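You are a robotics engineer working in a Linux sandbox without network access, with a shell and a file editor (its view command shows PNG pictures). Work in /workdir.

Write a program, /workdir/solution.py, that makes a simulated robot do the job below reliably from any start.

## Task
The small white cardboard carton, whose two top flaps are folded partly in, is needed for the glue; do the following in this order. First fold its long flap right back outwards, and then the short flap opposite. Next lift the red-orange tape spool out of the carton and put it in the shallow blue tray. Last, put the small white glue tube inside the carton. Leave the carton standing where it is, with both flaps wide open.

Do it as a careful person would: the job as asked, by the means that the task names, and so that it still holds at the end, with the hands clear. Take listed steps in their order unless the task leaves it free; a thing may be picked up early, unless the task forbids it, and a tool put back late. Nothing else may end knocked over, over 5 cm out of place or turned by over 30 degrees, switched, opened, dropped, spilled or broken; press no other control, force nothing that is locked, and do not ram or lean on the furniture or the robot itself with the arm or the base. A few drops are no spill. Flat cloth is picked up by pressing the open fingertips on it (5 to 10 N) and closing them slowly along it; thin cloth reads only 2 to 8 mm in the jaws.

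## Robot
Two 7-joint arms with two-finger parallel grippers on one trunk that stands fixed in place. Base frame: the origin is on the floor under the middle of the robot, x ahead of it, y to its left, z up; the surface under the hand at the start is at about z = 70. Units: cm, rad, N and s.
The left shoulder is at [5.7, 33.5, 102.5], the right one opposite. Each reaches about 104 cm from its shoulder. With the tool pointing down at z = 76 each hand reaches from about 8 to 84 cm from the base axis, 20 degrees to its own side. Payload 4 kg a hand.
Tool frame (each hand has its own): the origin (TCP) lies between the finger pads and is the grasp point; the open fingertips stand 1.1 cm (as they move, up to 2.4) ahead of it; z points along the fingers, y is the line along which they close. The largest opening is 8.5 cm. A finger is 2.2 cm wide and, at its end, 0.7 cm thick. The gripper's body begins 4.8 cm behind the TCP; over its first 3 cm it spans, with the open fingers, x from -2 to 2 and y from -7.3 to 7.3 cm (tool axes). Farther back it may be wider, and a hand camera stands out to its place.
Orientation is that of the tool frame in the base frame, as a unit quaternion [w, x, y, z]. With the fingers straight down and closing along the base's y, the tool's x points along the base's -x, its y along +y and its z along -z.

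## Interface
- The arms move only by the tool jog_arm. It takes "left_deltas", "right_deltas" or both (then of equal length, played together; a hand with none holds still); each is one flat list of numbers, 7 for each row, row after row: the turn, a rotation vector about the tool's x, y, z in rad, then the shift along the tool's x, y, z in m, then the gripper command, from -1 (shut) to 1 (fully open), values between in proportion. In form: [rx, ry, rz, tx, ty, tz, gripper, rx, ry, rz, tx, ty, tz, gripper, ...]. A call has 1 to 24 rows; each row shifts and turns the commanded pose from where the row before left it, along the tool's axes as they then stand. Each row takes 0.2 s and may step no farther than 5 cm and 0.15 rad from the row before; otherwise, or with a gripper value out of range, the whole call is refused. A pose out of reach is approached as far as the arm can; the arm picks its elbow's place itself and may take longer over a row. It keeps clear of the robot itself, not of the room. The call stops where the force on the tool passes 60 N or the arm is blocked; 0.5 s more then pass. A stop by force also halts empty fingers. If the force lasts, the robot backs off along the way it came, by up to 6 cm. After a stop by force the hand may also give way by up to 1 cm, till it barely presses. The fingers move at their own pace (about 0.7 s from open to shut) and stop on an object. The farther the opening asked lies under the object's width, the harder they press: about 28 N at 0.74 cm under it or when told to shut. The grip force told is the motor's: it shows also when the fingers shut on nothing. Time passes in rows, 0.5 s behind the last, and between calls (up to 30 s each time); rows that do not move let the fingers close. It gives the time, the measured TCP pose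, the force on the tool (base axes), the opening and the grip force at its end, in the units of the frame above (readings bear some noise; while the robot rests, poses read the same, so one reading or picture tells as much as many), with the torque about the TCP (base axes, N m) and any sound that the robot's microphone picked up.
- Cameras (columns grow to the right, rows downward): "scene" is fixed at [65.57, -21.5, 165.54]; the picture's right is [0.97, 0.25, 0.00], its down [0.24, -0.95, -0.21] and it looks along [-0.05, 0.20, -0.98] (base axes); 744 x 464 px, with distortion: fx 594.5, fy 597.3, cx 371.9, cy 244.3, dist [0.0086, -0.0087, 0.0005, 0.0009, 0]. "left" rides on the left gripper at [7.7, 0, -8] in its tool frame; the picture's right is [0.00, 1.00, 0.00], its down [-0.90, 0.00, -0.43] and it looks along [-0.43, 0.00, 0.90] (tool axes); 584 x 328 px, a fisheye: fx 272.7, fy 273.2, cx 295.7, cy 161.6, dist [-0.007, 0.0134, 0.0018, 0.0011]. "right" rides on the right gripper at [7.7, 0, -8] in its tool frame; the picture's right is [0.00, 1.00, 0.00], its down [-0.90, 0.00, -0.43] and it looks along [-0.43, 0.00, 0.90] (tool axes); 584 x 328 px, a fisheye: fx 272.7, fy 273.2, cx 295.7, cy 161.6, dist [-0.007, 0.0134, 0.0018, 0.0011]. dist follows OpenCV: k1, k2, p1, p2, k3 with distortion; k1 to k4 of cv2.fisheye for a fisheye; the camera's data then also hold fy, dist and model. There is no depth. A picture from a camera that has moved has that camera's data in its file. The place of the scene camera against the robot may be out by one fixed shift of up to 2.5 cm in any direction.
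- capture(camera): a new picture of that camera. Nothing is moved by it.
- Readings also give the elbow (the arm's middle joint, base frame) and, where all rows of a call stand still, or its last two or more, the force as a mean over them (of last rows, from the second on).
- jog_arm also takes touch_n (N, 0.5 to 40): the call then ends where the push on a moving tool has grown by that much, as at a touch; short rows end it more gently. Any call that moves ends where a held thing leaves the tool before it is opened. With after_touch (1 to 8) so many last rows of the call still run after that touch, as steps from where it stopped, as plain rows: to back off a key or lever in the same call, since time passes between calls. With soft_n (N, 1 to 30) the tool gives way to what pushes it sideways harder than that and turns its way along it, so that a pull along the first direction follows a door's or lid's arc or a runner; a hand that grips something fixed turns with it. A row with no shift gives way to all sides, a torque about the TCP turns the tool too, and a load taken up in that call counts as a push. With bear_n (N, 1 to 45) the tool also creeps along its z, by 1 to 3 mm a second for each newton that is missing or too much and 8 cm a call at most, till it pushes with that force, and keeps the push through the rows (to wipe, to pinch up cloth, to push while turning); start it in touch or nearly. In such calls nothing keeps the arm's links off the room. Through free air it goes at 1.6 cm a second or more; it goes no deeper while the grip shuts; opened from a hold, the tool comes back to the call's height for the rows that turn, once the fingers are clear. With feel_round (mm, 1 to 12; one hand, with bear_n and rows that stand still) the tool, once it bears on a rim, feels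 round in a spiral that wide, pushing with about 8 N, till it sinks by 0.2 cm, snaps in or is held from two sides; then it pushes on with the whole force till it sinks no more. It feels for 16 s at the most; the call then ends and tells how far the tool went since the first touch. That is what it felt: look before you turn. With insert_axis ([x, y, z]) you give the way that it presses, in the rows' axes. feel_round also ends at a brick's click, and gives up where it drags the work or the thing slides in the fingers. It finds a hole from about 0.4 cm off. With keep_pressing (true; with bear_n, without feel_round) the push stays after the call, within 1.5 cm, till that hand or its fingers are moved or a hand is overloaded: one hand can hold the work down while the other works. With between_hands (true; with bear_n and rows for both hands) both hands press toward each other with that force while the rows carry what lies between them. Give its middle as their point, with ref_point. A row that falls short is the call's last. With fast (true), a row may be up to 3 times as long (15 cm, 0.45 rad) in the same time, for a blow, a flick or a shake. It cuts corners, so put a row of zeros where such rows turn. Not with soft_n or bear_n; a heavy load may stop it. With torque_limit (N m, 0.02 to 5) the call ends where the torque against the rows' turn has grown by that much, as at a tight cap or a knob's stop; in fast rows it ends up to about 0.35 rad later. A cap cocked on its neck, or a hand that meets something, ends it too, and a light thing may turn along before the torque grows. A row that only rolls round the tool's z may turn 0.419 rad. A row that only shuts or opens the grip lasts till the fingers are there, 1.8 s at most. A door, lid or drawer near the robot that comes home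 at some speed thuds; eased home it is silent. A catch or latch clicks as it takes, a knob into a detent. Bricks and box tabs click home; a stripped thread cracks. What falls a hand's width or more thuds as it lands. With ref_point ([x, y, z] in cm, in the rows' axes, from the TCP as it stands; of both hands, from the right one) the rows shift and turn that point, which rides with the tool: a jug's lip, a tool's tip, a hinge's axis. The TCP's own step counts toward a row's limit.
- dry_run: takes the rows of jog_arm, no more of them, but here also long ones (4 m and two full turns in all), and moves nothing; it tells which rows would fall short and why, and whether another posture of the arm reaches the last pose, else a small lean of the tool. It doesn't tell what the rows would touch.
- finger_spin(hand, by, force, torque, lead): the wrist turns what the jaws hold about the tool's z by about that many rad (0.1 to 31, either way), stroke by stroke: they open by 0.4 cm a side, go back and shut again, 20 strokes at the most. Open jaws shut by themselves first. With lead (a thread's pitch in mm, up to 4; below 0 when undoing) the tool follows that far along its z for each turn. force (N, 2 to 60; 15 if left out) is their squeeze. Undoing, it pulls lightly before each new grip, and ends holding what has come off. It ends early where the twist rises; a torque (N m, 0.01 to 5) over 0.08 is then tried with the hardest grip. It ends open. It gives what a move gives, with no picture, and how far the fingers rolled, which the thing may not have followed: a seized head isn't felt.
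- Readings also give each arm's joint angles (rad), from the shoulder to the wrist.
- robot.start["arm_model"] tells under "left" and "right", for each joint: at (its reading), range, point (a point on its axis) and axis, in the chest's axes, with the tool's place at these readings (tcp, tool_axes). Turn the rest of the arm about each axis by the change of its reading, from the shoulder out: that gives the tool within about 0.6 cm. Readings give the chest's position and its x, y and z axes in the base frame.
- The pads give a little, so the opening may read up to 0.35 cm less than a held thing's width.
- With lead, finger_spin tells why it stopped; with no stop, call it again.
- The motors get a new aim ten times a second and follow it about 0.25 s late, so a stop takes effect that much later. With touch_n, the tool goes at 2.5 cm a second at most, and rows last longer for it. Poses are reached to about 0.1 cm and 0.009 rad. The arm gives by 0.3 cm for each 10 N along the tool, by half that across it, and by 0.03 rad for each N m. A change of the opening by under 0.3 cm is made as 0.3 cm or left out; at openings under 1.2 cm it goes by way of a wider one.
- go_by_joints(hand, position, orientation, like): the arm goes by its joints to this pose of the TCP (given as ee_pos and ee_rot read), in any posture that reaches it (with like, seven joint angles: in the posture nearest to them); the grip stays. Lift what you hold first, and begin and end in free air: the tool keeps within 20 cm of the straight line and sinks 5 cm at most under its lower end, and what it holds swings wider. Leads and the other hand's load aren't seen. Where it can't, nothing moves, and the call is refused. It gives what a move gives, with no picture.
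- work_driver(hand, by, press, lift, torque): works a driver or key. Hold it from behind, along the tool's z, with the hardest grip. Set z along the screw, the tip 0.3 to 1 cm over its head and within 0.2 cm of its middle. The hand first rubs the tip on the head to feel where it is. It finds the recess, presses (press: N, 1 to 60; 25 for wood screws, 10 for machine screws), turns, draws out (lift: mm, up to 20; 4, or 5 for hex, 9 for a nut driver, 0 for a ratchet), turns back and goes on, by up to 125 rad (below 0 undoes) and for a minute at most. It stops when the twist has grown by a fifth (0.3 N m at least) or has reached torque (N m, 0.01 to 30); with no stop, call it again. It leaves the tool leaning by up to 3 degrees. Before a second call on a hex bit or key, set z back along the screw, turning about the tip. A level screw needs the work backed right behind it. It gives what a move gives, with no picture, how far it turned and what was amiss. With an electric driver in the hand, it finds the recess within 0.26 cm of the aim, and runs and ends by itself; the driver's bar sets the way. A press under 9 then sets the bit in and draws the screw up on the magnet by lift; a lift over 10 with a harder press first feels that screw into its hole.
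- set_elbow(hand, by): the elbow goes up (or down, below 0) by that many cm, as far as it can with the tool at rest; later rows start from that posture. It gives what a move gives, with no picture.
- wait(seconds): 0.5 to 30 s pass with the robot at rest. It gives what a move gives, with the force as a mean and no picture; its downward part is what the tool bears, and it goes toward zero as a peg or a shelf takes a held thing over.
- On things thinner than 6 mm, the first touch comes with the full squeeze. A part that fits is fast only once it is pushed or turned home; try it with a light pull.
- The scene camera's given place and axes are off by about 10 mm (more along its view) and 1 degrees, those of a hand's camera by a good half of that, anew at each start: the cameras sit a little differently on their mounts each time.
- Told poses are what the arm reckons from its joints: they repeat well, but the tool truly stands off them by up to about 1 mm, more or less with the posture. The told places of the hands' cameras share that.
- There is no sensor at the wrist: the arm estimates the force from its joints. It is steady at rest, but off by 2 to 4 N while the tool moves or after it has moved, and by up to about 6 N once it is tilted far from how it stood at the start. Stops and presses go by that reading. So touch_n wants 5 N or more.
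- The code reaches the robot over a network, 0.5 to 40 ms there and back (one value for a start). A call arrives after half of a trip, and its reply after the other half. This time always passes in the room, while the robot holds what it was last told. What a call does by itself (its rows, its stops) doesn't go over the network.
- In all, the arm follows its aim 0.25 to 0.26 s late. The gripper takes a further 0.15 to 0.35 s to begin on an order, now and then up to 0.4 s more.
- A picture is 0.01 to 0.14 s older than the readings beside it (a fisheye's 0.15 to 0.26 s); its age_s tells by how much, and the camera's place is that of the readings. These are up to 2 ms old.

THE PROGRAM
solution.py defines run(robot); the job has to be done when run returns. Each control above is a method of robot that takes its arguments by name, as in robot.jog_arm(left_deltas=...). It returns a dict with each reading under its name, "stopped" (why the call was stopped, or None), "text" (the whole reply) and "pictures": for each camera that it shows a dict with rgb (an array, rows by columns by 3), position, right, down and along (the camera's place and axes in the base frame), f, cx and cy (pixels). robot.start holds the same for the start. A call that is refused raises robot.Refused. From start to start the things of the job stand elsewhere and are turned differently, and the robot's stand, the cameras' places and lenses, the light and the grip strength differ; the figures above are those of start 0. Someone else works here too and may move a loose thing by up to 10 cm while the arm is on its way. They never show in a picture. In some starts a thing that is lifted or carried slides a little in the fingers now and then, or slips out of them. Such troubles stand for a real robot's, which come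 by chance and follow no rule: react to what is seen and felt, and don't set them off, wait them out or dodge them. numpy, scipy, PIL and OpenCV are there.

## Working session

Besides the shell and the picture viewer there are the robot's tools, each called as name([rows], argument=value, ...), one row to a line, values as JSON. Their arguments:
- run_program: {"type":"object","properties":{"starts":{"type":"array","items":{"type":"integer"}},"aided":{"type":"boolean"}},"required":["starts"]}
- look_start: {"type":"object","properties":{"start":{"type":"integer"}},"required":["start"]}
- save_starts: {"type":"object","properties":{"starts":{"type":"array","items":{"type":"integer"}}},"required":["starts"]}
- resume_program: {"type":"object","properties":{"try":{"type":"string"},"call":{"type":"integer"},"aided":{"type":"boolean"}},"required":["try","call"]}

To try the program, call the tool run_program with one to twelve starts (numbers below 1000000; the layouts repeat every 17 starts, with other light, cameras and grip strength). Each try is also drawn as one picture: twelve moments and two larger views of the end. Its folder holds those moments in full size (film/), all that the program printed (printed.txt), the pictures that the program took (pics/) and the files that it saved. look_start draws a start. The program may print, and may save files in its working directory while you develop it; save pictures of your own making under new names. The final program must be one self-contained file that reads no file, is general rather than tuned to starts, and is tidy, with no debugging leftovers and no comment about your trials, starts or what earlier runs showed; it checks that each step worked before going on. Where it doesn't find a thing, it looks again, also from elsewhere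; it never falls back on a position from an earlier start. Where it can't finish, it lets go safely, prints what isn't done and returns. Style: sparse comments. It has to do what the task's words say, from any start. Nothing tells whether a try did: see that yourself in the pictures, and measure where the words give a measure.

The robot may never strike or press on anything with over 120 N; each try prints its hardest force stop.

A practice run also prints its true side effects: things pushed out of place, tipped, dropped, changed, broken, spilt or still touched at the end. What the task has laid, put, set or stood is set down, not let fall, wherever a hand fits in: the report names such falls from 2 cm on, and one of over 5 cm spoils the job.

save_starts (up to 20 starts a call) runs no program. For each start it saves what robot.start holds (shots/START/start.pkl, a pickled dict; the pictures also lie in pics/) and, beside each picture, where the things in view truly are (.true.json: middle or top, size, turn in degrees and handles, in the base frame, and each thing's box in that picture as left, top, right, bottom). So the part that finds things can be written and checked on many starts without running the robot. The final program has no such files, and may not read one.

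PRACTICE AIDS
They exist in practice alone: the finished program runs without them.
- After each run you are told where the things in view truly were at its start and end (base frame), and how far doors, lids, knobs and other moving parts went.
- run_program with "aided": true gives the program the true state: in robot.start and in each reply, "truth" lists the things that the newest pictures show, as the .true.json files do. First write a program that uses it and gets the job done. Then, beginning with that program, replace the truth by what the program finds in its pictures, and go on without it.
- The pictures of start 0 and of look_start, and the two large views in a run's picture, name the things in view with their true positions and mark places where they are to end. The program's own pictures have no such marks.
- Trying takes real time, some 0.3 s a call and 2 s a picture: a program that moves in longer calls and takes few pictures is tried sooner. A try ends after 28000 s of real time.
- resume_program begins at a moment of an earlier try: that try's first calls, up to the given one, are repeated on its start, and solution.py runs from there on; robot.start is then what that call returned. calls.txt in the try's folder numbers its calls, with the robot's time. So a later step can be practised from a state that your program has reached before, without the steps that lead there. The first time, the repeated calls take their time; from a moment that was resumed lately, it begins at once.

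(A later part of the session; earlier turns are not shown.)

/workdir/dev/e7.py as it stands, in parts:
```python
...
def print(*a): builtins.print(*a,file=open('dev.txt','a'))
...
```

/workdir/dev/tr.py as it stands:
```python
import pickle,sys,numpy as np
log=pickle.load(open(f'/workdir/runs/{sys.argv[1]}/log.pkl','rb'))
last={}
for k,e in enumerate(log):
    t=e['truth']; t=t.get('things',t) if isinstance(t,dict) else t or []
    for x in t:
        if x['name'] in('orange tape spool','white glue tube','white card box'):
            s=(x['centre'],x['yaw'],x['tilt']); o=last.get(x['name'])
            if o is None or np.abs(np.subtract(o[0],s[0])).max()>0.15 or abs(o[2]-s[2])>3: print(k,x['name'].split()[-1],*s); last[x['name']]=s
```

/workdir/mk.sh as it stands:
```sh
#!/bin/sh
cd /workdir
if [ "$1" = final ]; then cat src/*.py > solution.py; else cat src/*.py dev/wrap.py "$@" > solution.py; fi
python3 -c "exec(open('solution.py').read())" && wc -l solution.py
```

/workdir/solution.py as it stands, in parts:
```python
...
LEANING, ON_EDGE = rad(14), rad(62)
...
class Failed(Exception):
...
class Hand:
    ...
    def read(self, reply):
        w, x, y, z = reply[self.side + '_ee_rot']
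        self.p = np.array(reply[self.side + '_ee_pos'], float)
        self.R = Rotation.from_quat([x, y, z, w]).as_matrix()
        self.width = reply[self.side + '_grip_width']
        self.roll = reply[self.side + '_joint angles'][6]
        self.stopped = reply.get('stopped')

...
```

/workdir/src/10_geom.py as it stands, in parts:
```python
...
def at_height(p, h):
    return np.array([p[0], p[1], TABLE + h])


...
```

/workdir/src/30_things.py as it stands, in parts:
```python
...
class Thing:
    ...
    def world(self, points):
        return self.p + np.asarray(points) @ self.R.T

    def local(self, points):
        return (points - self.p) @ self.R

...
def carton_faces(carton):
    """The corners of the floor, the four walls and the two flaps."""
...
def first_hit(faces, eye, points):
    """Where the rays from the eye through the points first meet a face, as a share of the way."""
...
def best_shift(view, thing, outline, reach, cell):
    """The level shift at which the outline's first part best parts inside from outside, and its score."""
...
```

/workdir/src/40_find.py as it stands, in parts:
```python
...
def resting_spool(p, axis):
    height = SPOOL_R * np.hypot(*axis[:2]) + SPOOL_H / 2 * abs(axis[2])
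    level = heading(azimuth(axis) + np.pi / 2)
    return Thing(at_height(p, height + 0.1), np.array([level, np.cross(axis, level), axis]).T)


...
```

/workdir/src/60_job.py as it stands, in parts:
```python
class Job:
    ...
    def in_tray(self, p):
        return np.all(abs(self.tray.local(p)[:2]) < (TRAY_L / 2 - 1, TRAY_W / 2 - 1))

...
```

```bash
cd /workdir && cat src/60_job*; cat dev/drop.py dev/d1.py dev/wrap.py
```

```text
class Job:
    def __init__(self, robot):
        self.hands = Hand(robot, 'left'), Hand(robot, 'right')
        self.carton = self.tray = self.can = None
        self.flaps = np.array([FOLDED_IN, FOLDED_IN])
        self.first_views = []

    def use(self, hand):
        for other in self.hands:
            if other is not hand:
                other.park()
        return hand

    def hand_for(self, p):
        return self.use(min(self.hands, key=lambda hand: apart(hand.shoulder, p)))

    def hand_for_carton(self, carton):
        def effort(hand):
            R, stretch = astride_spool(hand, carton)
            return max(stretch, STRETCH) + 0.1 * lean_sine(R) + 0.02 * hand.sign
        return self.use(min(self.hands, key=effort))

    def overviews(self):
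        yield self.first_views
        for post in POSTS[2:] + POSTS[:2]:
            place = at_height(post, 0)
            yield [self.hand_for(place).look_at(place, np.pi, 28)]

    def search(self, name, hints, look_closely, last=None):
        """Look where a thing should be, then wherever a view of the whole table suggests."""
        places = (hint for views in self.overviews()
                  for hint in sorted(chain(*map(hints, views)), key=lambda thing: -thing.match))
        for place in chain([] if last is None else [last], places):
            if min(apart(hand.shoulder, place.p) for hand in self.hands) < 90:
                found = look_closely(place)
                if found is not None:
                    return found
        raise Failed(f'the {name} was not found')

    def survey(self):
        self.first_views = [hand.look_at(at_height(post, 0), np.pi, 28) for hand, post in zip(self.hands, POSTS)]
        for view in chain.from_iterable(self.overviews()):
            self.see_tray(view, 0.75)
            if self.tray is not None:
                break
        else:
            raise Failed('the tray was not found')
        self.search_carton()
        red = np.vstack([find_can(view) for view in self.first_views])
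        self.can = red[apart(red, self.carton.p) > 16]

    def see_tray(self, view, share):
        tray = find_tray(view)
        if tray is not None and tray.match > share:
            self.tray = tray

    def see_carton(self, view, hint=None, least=0.6):
        carton = find_carton(view, self.flaps, hint or self.carton, any_way=hint is not None)
        if carton.match < least:
            return False
        self.carton, self.flaps = carton, carton.flaps
        return True

    def search_carton(self):
        def hints(view):
            return [c for c in [find_carton(view, self.flaps, any_way=True)] if c.match > 0.45]

        def look_closely(hint):
            hand = self.hand_for_carton(hint)
            view = hand.look_at(hint.p + 4 * UP, hand.facing(hint.p, hint.axis), 14)
            return view if self.see_carton(view, hint) else None
        return self.search('carton', hints, look_closely, self.carton)

    def look_at_carton(self, hand, yaw):
        view = hand.look_at(self.carton.p + 4 * UP, yaw, 11)
        return view if self.see_carton(view) else self.search_carton()

    def obstacles(self):
        steps = np.linspace(0, 1, 14)
        card = [np.linspace(a + (d - a) * t, b + (c - b) * t, 18) for a, b, c, d in carton_faces(self.carton)[1:] for t in steps]
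        rim = border(rectangle(TRAY_L / 2, TRAY_W / 2, TRAY_H), 40)[:, :3]
        return np.vstack([self.carton.world(np.vstack(card)), self.tray.world(rim), self.can])

    def fold(self, k):
        for _ in range(5):
            if self.flaps[k] < WIDE_OPEN:
                return
            carton, hand = self.carton, self.hand_for_carton(self.carton)
            R, path = fold_path(hand, carton, k)
            hand.opening = 0.
            hand.travel(path[0] + 3.5 * UP, R)
            seen = find_carton(hand.look(), self.flaps, carton)
            if seen.match < 0.45 or apart(seen.p, carton.p) > 1:
                hand.rise(15)
                self.search_carton()
                continue
            if hand.press(path[0], 0.5) and hand.follow([(p, R) for p in path[1:]]):
                self.flaps = np.where(np.arange(2) == k, FOLDED_OUT, self.flaps)
            hand.rise(14)
            self.look_at_carton(hand, hand.yaw)
        if self.flaps[k] > WIDE_OPEN:
            raise Failed(f'the {FLAP_NAME[k]} does not stay folded back')

    def open_flaps(self):
        self.fold(0)
        self.fold(1)

    def in_carton(self, p):
        return np.all(abs(self.carton.local(p)[:2]) < MOUTH[:2])

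    def in_tray(self, p):
        return np.all(abs(self.tray.local(p)[:2]) < (TRAY_L / 2 - 1, TRAY_W / 2 - 1))

    def locate_spool(self, hand, near):
        def hints(view):
            return [s for s in [find_spool(view, view.tcp, 45, self.can, 0.4)] if s is not None]

        def look_closely(hint):
            for yaw, distance in ((hand.yaw, 13), (np.pi, 20)):
                view = self.use(hand).look_at(at_height(hint.p, 3), yaw, distance)
                spool = find_spool(view, hint.p, distance + 3, self.can)
                if spool is not None:
                    self.see_tray(view, 0.5)
                    return spool
        return self.search('spool', hints, look_closely, Thing(near, np.eye(3)))

    def centre_spool(self, hand, spool):
        """Draw the spool to the carton's middle, with a corner of the shut fingertips in its hole."""
        R = hand.leaned(spool.p + UP, astride_spool(hand, self.carton, rad(25))[0], tip_ahead(0), limit=STRETCH - 0.3)
        corner = R @ (np.copysign(1.1, -R[2, 0]), 0, tip_ahead(0))
        p = at_height(spool.p, SPOOL_H - 0.35) - 0.35 * unit(flat(R[:, 2])) - corner
        off = self.carton.local(spool.p)[0]
        hand.opening = 0.
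        hand.glide(p + 4 * UP, R)
        hand.settle(p + 1.5 * UP, R)
        if hand.press(p):
            hand.press(p - (off + np.copysign(0.4, off)) * self.carton.axis, 0.15)
            hand.go(p - off * self.carton.axis)
        hand.rise(10)

    def spool_from_carton(self, slack):
        carton, hand = self.carton, self.hand_for_carton(self.carton)
        R, stretch = astride_spool(hand, carton)
        if stretch > STRETCH + 0.4:
            raise Failed('the spool in the carton is out of reach')
        lift = lean_sine(R)

        def at(height):
            return self.carton.p + height * UP + 1.7 * flat(R[:, 2]) - tip_ahead(4.5) * R[:, 2]
        hand.opening = WIDE
        hand.travel(at(7.5), R)
        view = hand.look()
        if not self.see_carton(view):
            self.search_carton()
        spool = find_spool(view, self.carton.p, 4, self.can)
        if spool is None or apart(carton.p, self.carton.p) > 1 or abs(wrap(carton.yaw - self.carton.yaw)) > 0.06:
            return hand, None
        if spool.tilt > LEANING:
            return hand, None
        if abs(self.carton.local(spool.p)[0]) > slack:
            self.centre_spool(hand, spool)
            return hand, None
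        R = turn(wrap(self.carton.yaw - carton.yaw) * UP) @ R
        hand.grip(3.85)
        hand.settle(at(5.2 + 1.1 * lift), R)
        if hand.press(at(2.95 + 1.1 * lift)):
            hand.grip(4.55)
            hand.press(at(1.25 + 0.9 * lift), 0.25)
            if hand.p[2] < at(1.9 + 0.9 * lift)[2]:
                hand.grip(3.6)
        if not 4 < hand.width < 4.5 or not hand.holding:
            hand.grip(3.85)
            hand.go(at(8), step=1.5)
            return hand, None
        return hand, replace(spool, p=at_height(self.carton.p + self.carton.across * self.carton.local(spool.p)[1], 1.4))

    def stray_spool(self, spool):
        hand = self.hand_for_carton(self.carton) if self.in_carton(spool.p) else self.hand_for(spool.p)
        width, grasps = spool_grasps(hand, spool)
        tip, R = best_grasp(hand, self.obstacles(), grasps, width + 1)
        hand.opening = WIDE
        hand.travel(tip - 9.5 * R[:, 2], R)
        seen = find_spool(hand.look(), spool.p, 4, self.can)
        if seen is None or apart(seen.p, spool.p) > 1:
            return hand, None
        p = tip + flat(seen.p - spool.p) - tip_ahead(width) * R[:, 2] + 1.1 * lean_sine(R) * UP
        hand.grip(width + 1)
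        hand.settle(p - 3.5 * R[:, 2], R)
        if not hand.press(p, 0.25):
            hand.go(hand.p - 0.15 * R[:, 2])
        if np.linalg.norm(hand.p - p) < 1.2:
            hand.grip(width - 0.6)
        if not (hand.holding and abs(hand.width - width) < 0.5):
            hand.grip(width + 1)
            hand.go(p - 7 * R[:, 2], step=1.5)
            return hand, None
        return hand, seen

    def lay_flat(self, spool):
        """Bear on the top of a tilted spool's flange, and draw it to the side that has more room."""
        hand, side = self.hand_for(spool.p), unit(flat(spool.R[:, 2]))
        way = max((side, -side), key=lambda d: apart(self.obstacles(), spool.p + 1.5 * d).min())
        top = spool.p + SPOOL_R * unit(UP - spool.R[2, 2] * spool.R[:, 2]) + 1.3 * way - 0.8 * UP
        hand.poke([top, top + (3 if spool.tilt > ON_EDGE else 1) * way], hand.facing(top, np.cross(side, UP)), bear_n=4)
        return hand, None

    def carry(self, hand, poses):
        """Tells whether the load is still in the fingers."""
        for p, R in poses:
            if not hand.glide(p, R, 2.5):
                hand.grip(hand.opening)
                if not hand.holding:
                    return False
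                if not hand.glide(p, R, 1.5):
                    raise Failed(f'the {hand.side} hand cannot carry its load to {np.round(p)}')
        return hand.holding

    def spool_to_tray(self, hand, spool):
        """Gives the place where the spool left the fingers."""
        grasp, start, R = (spool.p - hand.p) @ hand.R, hand.p, hand.R
        hand.load = grasp + lattice([-2.4, 2.4], [-2.3, 2.3], [-2, 1.7]).reshape(-1, 3)

        def over_tray():
            to_hand = unit(flat(hand.shoulder - self.tray.p))
            place = at_height(self.tray.p, spool.p[2] - TABLE + 0.1)
            Q = R
            if lean_sine(R) > 0.05:
                Q = turn(wrap(azimuth(-to_hand) - azimuth(R[:, 2])) * UP) @ R
            if hand.stretch(place - Q @ grasp, Q) > STRETCH:
                place += self.tray.axis * 3.5 * (to_hand @ self.tray.axis)
            Q = hand.leaned(place, Q, grasp[2], limit=STRETCH - 0.2)
            return place - Q @ grasp + SPOOL_R * np.hypot(*(Q @ R.T)[:2, 2]) * UP, Q
        way = [start + CARRY * UP]
        if self.in_carton(spool.p):
            way += [way[0] + flat(p - spool.p) for p in way_in(self.carton, hand, self.tray.p)[::-1]]
        poses = [(p, hand.leaned(p, R, limit=STRETCH + 0.3)) for p in way]
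        for _ in range(4):
            p, Q = over_tray()
            if not self.carry(hand, poses + [(p + CARRY * UP, Q)]):
                break
            self.see_tray(hand.look(), 0.35)
            poses = []
            if apart(over_tray()[0], p) < 1:
                if self.carry(hand, [(p + 1.4 * UP, Q)]):
                    hand.press(p - 1.2 * UP, 0.25)
                break
        place = hand.p + hand.R @ grasp
        self.let_go(hand, hand.width + 1.2)
        return place

    def let_go(self, hand, opening):
        hand.load = None
        if hand.holding:
            hand.grip(opening)
        hand.rise(13)

    def move_spool(self):
        spool = resting_spool(self.carton.p, UP)
        for slack in (0.3, 0.3, 0.15) * 4:
            if self.in_carton(spool.p) and spool.tilt < LEANING:
                hand, held = self.spool_from_carton(slack)
            elif self.in_carton(spool.p) if spool.tilt < ON_EDGE else self.in_tray(spool.p):
                hand, held = self.lay_flat(spool)
            else:
                hand, held = self.stray_spool(spool)
            spool = self.locate_spool(hand, spool.p if held is None else self.spool_to_tray(hand, held))
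            if self.in_tray(spool.p) and spool.tilt < LEANING:
                return
        raise Failed('the spool could not be taken to the tray')

    def see_tubes(self, view, near, within):
        return find_tubes(view.without(self.carton.world(carton_faces(self.carton))), near, within)

    def look_for_tube(self, hint):
        hand = self.hand_for(hint.p)
        for yaw, distance in ((hand.facing(hint.p, hint.axis), 17), (0, 17), (np.pi, 23)):
            view = hand.look_at(at_height(hint.p, 0), yaw, distance)
            if apart(hint.p, self.carton.p) < 20:
                self.see_carton(view, least=0.75)
            tube = self.see_tubes(view, hint.p, STRAY + 2)[0]
            if tube.match > 0.7:
                return tube

    def locate_tube(self, last):
        def hints(view):
            return [tube for tube in find_tubes(view, view.tcp, 45) if tube.match > 0.45]
        return self.search('glue tube', hints, self.look_for_tube, last)

    def sweep_end_wall(self):
        """Tip over a tube that may have come to stand against the carton's near end."""
        hand = self.hand_for_carton(self.carton)
        x = np.copysign(BOX_L / 2 + 1.5, self.carton.local(hand.shoulder)[0])
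        hand.poke(self.carton.world([(x, -4.5, 3), (x, 2.5, 3)]), hand.facing(self.carton.p, self.carton.axis))

    def draw_clear(self, hand, tube):
        """Draw the tube away from what it lies beside, with the fingertips on top of it."""
        obstacles = self.obstacles()
        top = max(tube.world(np.outer([-1.5, -0.5, 0.5, 1.5], X)), key=lambda p: apart(obstacles, p).min())
        away = flat(top - obstacles[np.argmin(apart(obstacles, top))])
        top = at_height(top + unit(away) * max(1.5 - np.linalg.norm(away), 0), 0.4)
        hand.poke([top, top + 3.5 * unit(away)], azimuth(-away), bear_n=4)

    def pick_tube(self, tube):
        hand = self.hand_for(tube.p)
        yaw = hand.facing(tube.p, tube.axis)
        tip, R = best_grasp(hand, self.obstacles(), tube_grasps(tube, yaw) + tube_grasps(tube, yaw + np.pi, 0.8), 2.2)
        if clearance(self.obstacles(), tip, R, 2.2) < 0:
            self.draw_clear(hand, tube)
            return hand, None
        seen = self.see_tubes(hand.look_at(tube.p, yaw_and_lean(R)[0], 10), tube.p, 3)[0]
        if seen.match < 0.45 or apart(seen.p, tube.p) > 1.5:
            return hand, None
        yaw = azimuth(seen.axis * (seen.axis @ heading(hand.yaw)))
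        tip, R = best_grasp(hand, self.obstacles(), tube_grasps(seen, yaw), 2.2)
        p = tip - tip_ahead(1.2) * R[:, 2] + 1.1 * abs(R[2, 0]) * UP
        hand.grip(2.2)
        hand.settle(p - 4.5 * R[:, 2], R)
        hand.press(p, 0.4)
        if np.linalg.norm(hand.p - p) < 0.35:
            hand.grip(0.7)
        if not (hand.holding and 0.95 < hand.width < 1.6):
            hand.grip(2.2)
            hand.go(p - 7 * R[:, 2], step=1.5)
            return hand, None
        return hand, seen

    def tube_to_carton(self, hand, tube):
        """Gives the tube as it left the fingers."""
        start, R = hand.p, hand.R
        grasp = (tube.p - start) @ R * (1, 0, 1)
        ends = grasp + np.outer([TUBE_L / 2, -TUBE_L / 2], tube.axis @ R * (1, 0, 1))
        hand.load = lattice(grasp[0] + np.array([-3.5, 3.5]), [-0.8, 0.8], [1.2, 2.6]).reshape(-1, 3)

        def over_carton():
            """The pose for letting go, with the knuckles over the rim, and how far the tube may sink."""
            Q = tool(hand.facing(self.carton.p, self.carton.axis))
            Q = hand.leaned(self.carton.p + UP, Q, grasp[2], self.carton.across, STRETCH - 0.3)
            lowest = min((ends @ Q.T)[:, 2].min() - 0.3, (Q @ grasp)[2] - 0.6)
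            height = max(0.25 - lowest, 0.65 + 1.4 * lean_sine(Q) - tip_ahead(1.2) * Q[2, 2])
            return at_height(self.carton.p - Q @ grasp, height), Q, CARRY - height - lowest
        p, Q, rise = over_carton()
        poses = [(start + CARRY * UP, R)]
        for place in way_in(self.carton, hand, start):
            q = p + rise * UP + flat(place - self.carton.p)
            poses.append((q, hand.leaned(q, Q, limit=STRETCH)))
        for _ in range(4):
            if not self.carry(hand, poses + [(p + rise * UP, Q)]):
                break
            poses, aim = [], p
            if not self.see_carton(hand.look()):
                hand.rise(16)
                self.see_carton(hand.look())
                aim = start
            p, Q, rise = over_carton()
            if apart(p, aim) < 1:
                hand.settle(p + rise * UP, Q)
                hand.press(p)
                hand.grip(1.6)
                hand.go(hand.p + 1.3 * UP, step=0.7)
                hand.grip(0.5)
                break
        else:
            raise Failed('the carton was lost from sight')
        place = Thing(hand.p + hand.R @ grasp, hand.R)
        self.let_go(hand, 1.6)
        return place

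    def tube_stowed(self, hand):
        view = self.look_at_carton(self.use(hand), hand.facing(self.carton.p, self.carton.axis))
        return tube_inside(view, self.carton)

    def stow_tube(self):
        tube = None
        for _ in range(10):
            tube = self.locate_tube(tube)
            hand, held = self.pick_tube(tube)
            if held is None:
                continue
            tube = self.tube_to_carton(hand, held)
            if apart(tube.p, self.carton.p) < 12:
                if self.tube_stowed(hand):
                    return
                if self.look_for_tube(tube) is None:
                    self.sweep_end_wall()
                    if self.tube_stowed(hand):
                        return
        raise Failed('the glue tube could not be laid in the carton')

    def stand_clear(self):
        for hand in self.hands:
            if hand.load is not None:
                hand.press(at_height(hand.p, tip_ahead(hand.width) + 0.2))
                self.let_go(hand, hand.width + 0.6)
            hand.park()


def run(robot):
    job = Job(robot)
    steps = [('finding the carton and the tray', job.survey),
             ('folding back the long flap', lambda: job.fold(0)),
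             ('folding back the short flap', lambda: job.fold(1)),
             ('putting the spool in the tray', job.move_spool),
             ('putting the glue tube in the carton', job.stow_tube),
             ('checking that both flaps are still wide open', job.open_flaps)]
    try:
        while steps:
            steps[0][1]()
            del steps[0]
        print('The job is done.')
    except (Failed, robot.Refused) as trouble:
        print(f'Stopped: {trouble}. Not done: {"; ".join(name for name, _ in steps)}.')
    try:
        job.stand_clear()
    except (Failed, robot.Refused) as trouble:
        print(f'The hands are not parked: {trouble}.')


_st = dict(rng=None, n={}, load=None, rows=0, k=None, job=None)
_init = Job.__init__
def _i(s, robot):
    _init(s, robot); _st.update(job=s, rng=np.random.default_rng(int(list(robot.start['pictures'].values())[0]['rgb'].sum()) + SEED), n={}, load=None)
    if robot.start['clock'] > 50: s.flaps = np.array([0.05, 0.05])
SEED = 0
Job.__init__ = _i
_jog = Hand.jog
def _j(h, rows, **o):
    if h.load is None or o or not h.holding: return _jog(h, rows, **o)
    kind = "spool" if h.opening > 1.5 else 'tube'
    if _st['load'] is not h.load:
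        _st.update(load=h.load, rows=0); _st['n'][kind] = _st['n'].get(kind, 0) + 1
        plan = DROPS[kind][_st['n'][kind] - 1:]
        _st['k'] = _st['rng'].uniform(*plan[0]) if plan else None
    if _st['k'] is None: return _jog(h, rows, **o)
    p, R = h.p.copy(), h.R
    for i, r in enumerate(rows):
        p = p + R @ np.array(r[3:6]) * 100; R = R @ turn(r[:3]); _st['rows'] += np.linalg.norm(r[3:6]) * 100
        job = _st['job']
        if kind == 'tube': over = (_st['k'] - apart(p, job.carton.p)) if _st['rows'] > 6 else -1
        elif _st['k'] > 4: over = _st['rows'] - _st['k']
        else: over = _st['k'] - max(abs(job.tray.local(p + 2 * R[:, 2])[:2]) - (TRAY_L / 2, TRAY_W / 2)) if _st['rows'] > 6 else -1
        if over > 0:
            f = float(np.clip(1 - over / max(np.linalg.norm(r[3:6]) * 100, 1e-6), 0, 1))
            _jog(h, list(rows[:i]) + [np.array(r) * f])
            was = h.opening; h.opening = h.width + 0.7
            _jog(h, [[0] * 6]); h.opening = was; h.stopped = 'x'; _st['k'] = None
            dev('  DROP', kind, h.p, _st['job'].carton.local(h.p)); return
    _jog(h, rows, **o)
Hand.jog = _j
_survey = Job.survey
def _s(s):
    _survey(s); s.can = s.can[apart(s.can, s.tray.p) > 16]
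Job.survey = _s
DROPS = dict(spool=[], tube=[(5.2, 5.8), (4.0, 5.5), (4.0, 5.5)])


import builtins, pickle, inspect, traceback, time as _time
LOG = []
def dev(*a): builtins.print(*a, file=open('dev.txt', 'a'))
def _where():
    return '/'.join([f.function for f in inspect.stack(0)[2:] if f.function in vars(Job) or f.function in ('look_closely', 'poke')][::-1][-3:])
class Spy:
    def __init__(s, robot): s.r = robot; s.start = robot.start; s.Refused = robot.Refused; s.last = robot.start; s.n = 0
    def __getattr__(s, k):
        f = getattr(s.r, k)
        def g(**kw):
            r = f(**kw); s.n += 1
            if k == 'capture':
                side = kw['camera']
                LOG.append(dict(side=side, pic=r['pictures'][side], reply={a: b for a, b in s.last.items() if a not in ('pictures', 'truth')}, truth=r.get('truth'), tag=_where()))
                dev('LOOK', len(LOG) - 1, 'call', s.n, s.last['clock'], side, _where(), np.array(s.last[side + '_ee_pos']))
            else:
                s.last = r
                if r.get('stopped'): dev('   STOP call', s.n, _where(), r['stopped'][:90], np.array(r['left_ee_pos']), np.array(r['right_ee_pos']))
            return r
        return g
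def _show(t):
    if isinstance(t, list): return ' | '.join(_show(x) for x in t[:2])
    if not isinstance(t, Thing): return str(t)
    return '%s yaw %.0f tilt %.0f m %.2f' % (t.p, np.degrees(t.yaw), np.degrees(np.arccos(min(1, abs(t.R[2, 2])))), t.match) + (' flaps %s' % np.degrees(t.flaps).round() if t.flaps.any() else '')
def _trace(name):
    f = globals()[name]
    def g(*a, **k):
        r = f(*a, **k); dev('    ', name, _show(r)); return r
    globals()[name] = g
for _n in ('find_carton', 'find_tray', 'find_spool', 'find_tubes', 'tube_inside'): _trace(_n)
_grip = Hand.grip
def _g(h, o):
    _grip(h, o); dev('     grip', o, '->', h.width, h.p, 'lean %.0f' % np.degrees(np.arcsin(min(1, lean_sine(h.R)))))
Hand.grip = _g
_run = run
def run(robot):
    np.set_printoptions(precision=2, suppress=True)
    robot = Spy(robot)
    try: _run(robot)
    except Exception: dev(traceback.format_exc()); raise
    finally:
        dev('END', robot.last['clock'], 'calls', robot.n, 'looks', len(LOG))
        pickle.dump(LOG, open('log.pkl', 'wb'))
```

```bash
cd /workdir && sed -i 's/hand.facing(top, np.cross(side, UP)), bear_n=4)/hand.facing(top, np.cross(side, UP)), bear_n=8)/; s/ + 1.3 \* way - 0.8 \* UP/ + 1.1 * way - 0.8 * UP/' src/60_job.py && grep -n "1.1 \* way\|bear_n" src/*.py && echo "DROPS = dict(spool=[], tube=[])" > dev/d0.py && ./mk.sh dev/drop.py dev/d0.py && cat dev/br.sh && ls runs 2>/dev/null | tail -5; ls
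```

```text
src/60_job.py:205:        top = spool.p + SPOOL_R * unit(UP - spool.R[2, 2] * spool.R[:, 2]) + 1.1 * way - 0.8 * UP
src/60_job.py:206:        hand.poke([top, top + (3 if spool.tilt > ON_EDGE else 1) * way], hand.facing(top, np.cross(side, UP)), bear_n=8)
src/60_job.py:303:        hand.poke([top, top + 3.5 * unit(away)], azimuth(-away), bear_n=4)
1291 solution.py
#!/bin/sh
# brief trace from the first drop
python3 /workdir/dev/tr.py $1 | tail -n +2 | tr '\n' ';' | tr -d '[],'; echo
sed -n "/${2:-DROP}/,\$p" /workdir/runs/$1/dev.txt | grep -v find_tray | sed 's/stopped in row.*(\(.\)[a-z]* hand): the force on.*\(\[.*\]\) \(\[.*\]\)/TOUCH \2 \3/; s/ call [0-9]* [0-9.]* / /; s/search\/look_closely/s/; s/move_spool\///; s/stow_tube\///; s/find_//; s/^ *//; s/  */ /g' | cut -c1-110 | head -${3:-30}
020_start37
021_start38
022_start37
023_start37
024_start38
dev
mk.sh
pics
runs
shots
solution.py
src
start0
summ.py
v
```

resume_program(try="018_start38", call=72, aided=true)

```text
start 38: the program ran to its end; ended at 221 s after 73 calls; force stops 0; side effects: tape spool tipped; tape spool was dropped, not set down; orange tape spool was let fall 5 cm into its place; picture: runs/025_start38/film.png
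truly, at the start (base frame, cm): white box lid middle [73.0, 0.7, 76.8], turned to 125.0 degrees (shut 175.0, open 0.0); white box flap middle [73.0, -1.4, 75.9], turned to -125.0 degrees (shut -170.0, open 0.0); orange tape spool middle [73.0, 0.0, 71.4], turned -90.0 degrees; board tray top [58.5, -13.9, 70.2], turned 175.0 degrees; white glue tube middle [57.9, 40.6, 70.5], turned 124.0 degrees; white card box middle [73.0, 0.0, 72.1], turned 0.0 degrees; blue board tray middle [58.5, -13.9, 71.2], turned 175.0 degrees
truly, at the end (base frame, cm): white box lid middle [73.1, 5.5, 74.3], turned to 2.9 degrees (shut 175.0, open 0.0); white box flap middle [73.1, -4.7, 74.3], turned to -3.4 degrees (shut -170.0, open 0.0); orange tape spool middle [56.0, -17.2, 71.5], turned 10.0 degrees; board tray top [58.5, -13.6, 70.2], turned 176.0 degrees; white glue tube middle [73.2, -0.2, 70.6], turned -179.0 degrees; white card box middle [73.1, -0.1, 72.1], turned 0.0 degrees; grey scrap tray middle [56.3, -65.2, 71.2], turned -90.0 degrees; steel alcohol dish middle [68.2, -60.2, 71.6], turned -90.0 degrees; blue board tray middle [58.5, -13.6, 71.2], turned 176.0 degrees
truly, parts that move: white box lid turns from 175 (shut) to 0 (open) degrees: 125 at the start, 2.9 to 125 on the way, 2.9 at the end; white box flap turns from -170 (shut) to 0 (open) degrees: -125 at the start, -125 to -3.4 on the way, -3.4 at the end
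The job is done.
```

resume_program(try="018_start37", call=69, aided=true)

```text
start 37: the program ran to its end; ended at 216 s after 81 calls; force stops 0; side effects: orange tape spool was let fall 4 cm into its place; picture: runs/026_start37/film.png
truly, at the start (base frame, cm): white box lid middle [73.0, 0.7, 76.8], turned to 125.0 degrees (shut 175.0, open 0.0); white box flap middle [73.0, -1.4, 75.9], turned to -125.0 degrees (shut -170.0, open 0.0); orange tape spool middle [73.0, 0.0, 71.4], turned -90.0 degrees; board tray top [70.4, -19.2, 70.2], turned -171.0 degrees; white glue tube middle [73.1, 27.2, 70.5], turned 59.0 degrees; white card box middle [73.0, 0.0, 72.1], turned 0.0 degrees; blue board tray middle [70.4, -19.2, 71.2], turned -171.0 degrees; narrow charger lead tip middle [84.3, -44.3, 70.3], turned 179.0 degrees; steel alcohol dish middle [68.2, -60.2, 71.6], turned -90.0 degrees
truly, at the end (base frame, cm): white box lid middle [72.9, 5.6, 74.3], turned to 2.1 degrees (shut 175.0, open 0.0); white box flap middle [72.9, -4.6, 74.2], turned to -2.7 degrees (shut -170.0, open 0.0); orange tape spool middle [68.2, -17.7, 71.5], turned -134.0 degrees; board tray top [70.4, -19.2, 70.2], turned -171.0 degrees; white glue tube middle [72.8, -0.1, 70.6], turned 0.0 degrees; white card box middle [72.9, -0.1, 72.1], turned 0.0 degrees; grey scrap tray middle [56.3, -65.2, 71.2], turned -90.0 degrees; steel alcohol dish middle [68.2, -60.2, 71.6], turned -90.0 degrees
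truly, parts that move: white box lid turns from 175 (shut) to 0 (open) degrees: 125 at the start, 2.1 to 125 on the way, 2.1 at the end; white box flap turns from -170 (shut) to 0 (open) degrees: -125 at the start, -125 to -2.7 on the way, -2.7 at the end
The job is done.
```

```bash
cd /workdir && for r in 025_start38 026_start37; do echo == $r; grep -n "find_spool\|poke" runs/$r/dev.txt | cut -c1-150 | head -12; done
```

```text
== 025_start38
10:     find_spool None
12:     find_spool None
14:     find_spool [ 60.01 -17.57  72.23] yaw -130 tilt 30 m 0.96
17:     find_spool [ 58.27 -17.84  72.36] yaw -94 tilt 89 m 0.95
19:     find_spool [ 58.3  -17.88  72.36] yaw 86 tilt 89 m 0.95
21:   STOP call 33 move_spool/lay_flat/poke stopped in row 12 (right hand): the force on the tool changed by as much as was asked; the [41.97 42.02 97
23:     find_spool [ 58.39 -17.25  72.7 ] yaw -98 tilt 84 m 0.92
25:   STOP call 40 move_spool/lay_flat/poke stopped in row 11 (right hand): the force on the tool changed by as much as was asked; the [41.97 42.02 97
27:     find_spool [ 55.99 -17.15  71.41] yaw 90 tilt 0 m 1.00
== 026_start37
10:     find_spool None
12:     find_spool [ 67.61 -15.03  72.59] yaw 152 tilt 46 m 0.99
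15:     find_spool [ 68.28 -17.39  72.33] yaw 10 tilt 90 m 0.96
17:     find_spool [ 68.27 -17.33  72.33] yaw 9 tilt 89 m 0.97
19:   STOP call 30 move_spool/lay_flat/poke stopped in row 11 (right hand): the force on the tool changed by as much as was asked; the [41.94 41.84 98
21:     find_spool [ 68.29 -17.72  71.39] yaw 90 tilt 0 m 0.96
```

```bash
cd /workdir && python3 - <<'E'
import re
p='src/60_job.py'; s=open(p).read()
s=s.replace("""            if self.in_tray(spool.p) and spool.tilt < LEANING:
                return
        raise Failed('the spool could not be taken to the tray')
""","""            if self.in_tray(spool.p) and spool.tilt < LEANING:
                return
        if not self.in_tray(spool.p):
            raise Failed('the spool could not be taken to the tray')
""")
open(p,'w').write(s)
E
./mk.sh final; awk 'length>120{print FILENAME": "FNR": "length": "$0}' src/*.py; python3 - <<'E'
import re,ast
s=open('/workdir/solution.py').read()
t=ast.parse(s)
names=set()
for n in ast.walk(t):
    if isinstance(n,(ast.FunctionDef,ast.ClassDef)): names.add(n.name)
    if isinstance(n,ast.Name) and isinstance(n.ctx,ast.Store): names.add(n.id)
    if isinstance(n,ast.alias): names.add(n.asname or n.name)
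print([n for n in names if len(re.findall(r'\b'+n+r'\b',s))<2])
E
python3 -m pyflakes solution.py 2>&1 | head
```

```text
1209 solution.py
src/30_things.py: 78: 122:     open_above = np.minimum(first_hit(faces, eye, rim[:, :3]), first_hit(faces, eye, rim[:, :3] * (0.85, 0.8, 1))) > 0.995
src/40_find.py: 98: 121:         ranked = sorted((best_shift(view, resting_spool(spot, a), outline, 2.4, 0.2) for a in axes), key=lambda e: -e[0])
src/60_job.py: 82: 129:         card = [np.linspace(a + (d - a) * t, b + (c - b) * t, 18) for a, b, c, d in carton_faces(self.carton)[1:] for t in steps]
src/60_job.py: 177: 121:         return hand, replace(spool, p=at_height(self.carton.p + self.carton.across * self.carton.local(spool.p)[1], 1.4))
['run']
python3.13: No module named pyflakes
```

```bash
cd /workdir && python3 - <<'E'
def sub(p,a,b):
    s=open(p).read(); assert s.count(a)==1,(p,a); open(p,'w').write(s.replace(a,b))
sub('src/30_things.py',"""    open_above = np.minimum(first_hit(faces, eye, rim[:, :3]), first_hit(faces, eye, rim[:, :3] * (0.85, 0.8, 1))) > 0.995
""","""    open_above = np.all([first_hit(faces, eye, rim[:, :3] * scale) > 0.995 for scale in (1, (0.85, 0.8, 1))], 0)
""")
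sub('src/40_find.py',"""        ranked = sorted((best_shift(view, resting_spool(spot, a), outline, 2.4, 0.2) for a in axes), key=lambda e: -e[0])
""","""        placed = [best_shift(view, resting_spool(spot, a), outline, 2.4, 0.2) for a in axes]
        ranked = sorted(placed, key=lambda e: -e[0])
""")
sub('src/60_job.py',"""        steps = np.linspace(0, 1, 14)
        card = [np.linspace(a + (d - a) * t, b + (c - b) * t, 18) for a, b, c, d in carton_faces(self.carton)[1:] for t in steps]
""","""        card = [np.linspace(a + (d - a) * t, b + (c - b) * t, 18)
                for a, b, c, d in carton_faces(self.carton)[1:] for t in np.linspace(0, 1, 14)]
""")
sub('src/60_job.py',"""        return hand, replace(spool, p=at_height(self.carton.p + self.carton.across * self.carton.local(spool.p)[1], 1.4))
""","""        return hand, replace(spool, p=self.carton.world([0, self.carton.local(spool.p)[1], 1.4]))
""")
E
./mk.sh; awk 'length>120' src/*.py
```

```text
1255 solution.py
```

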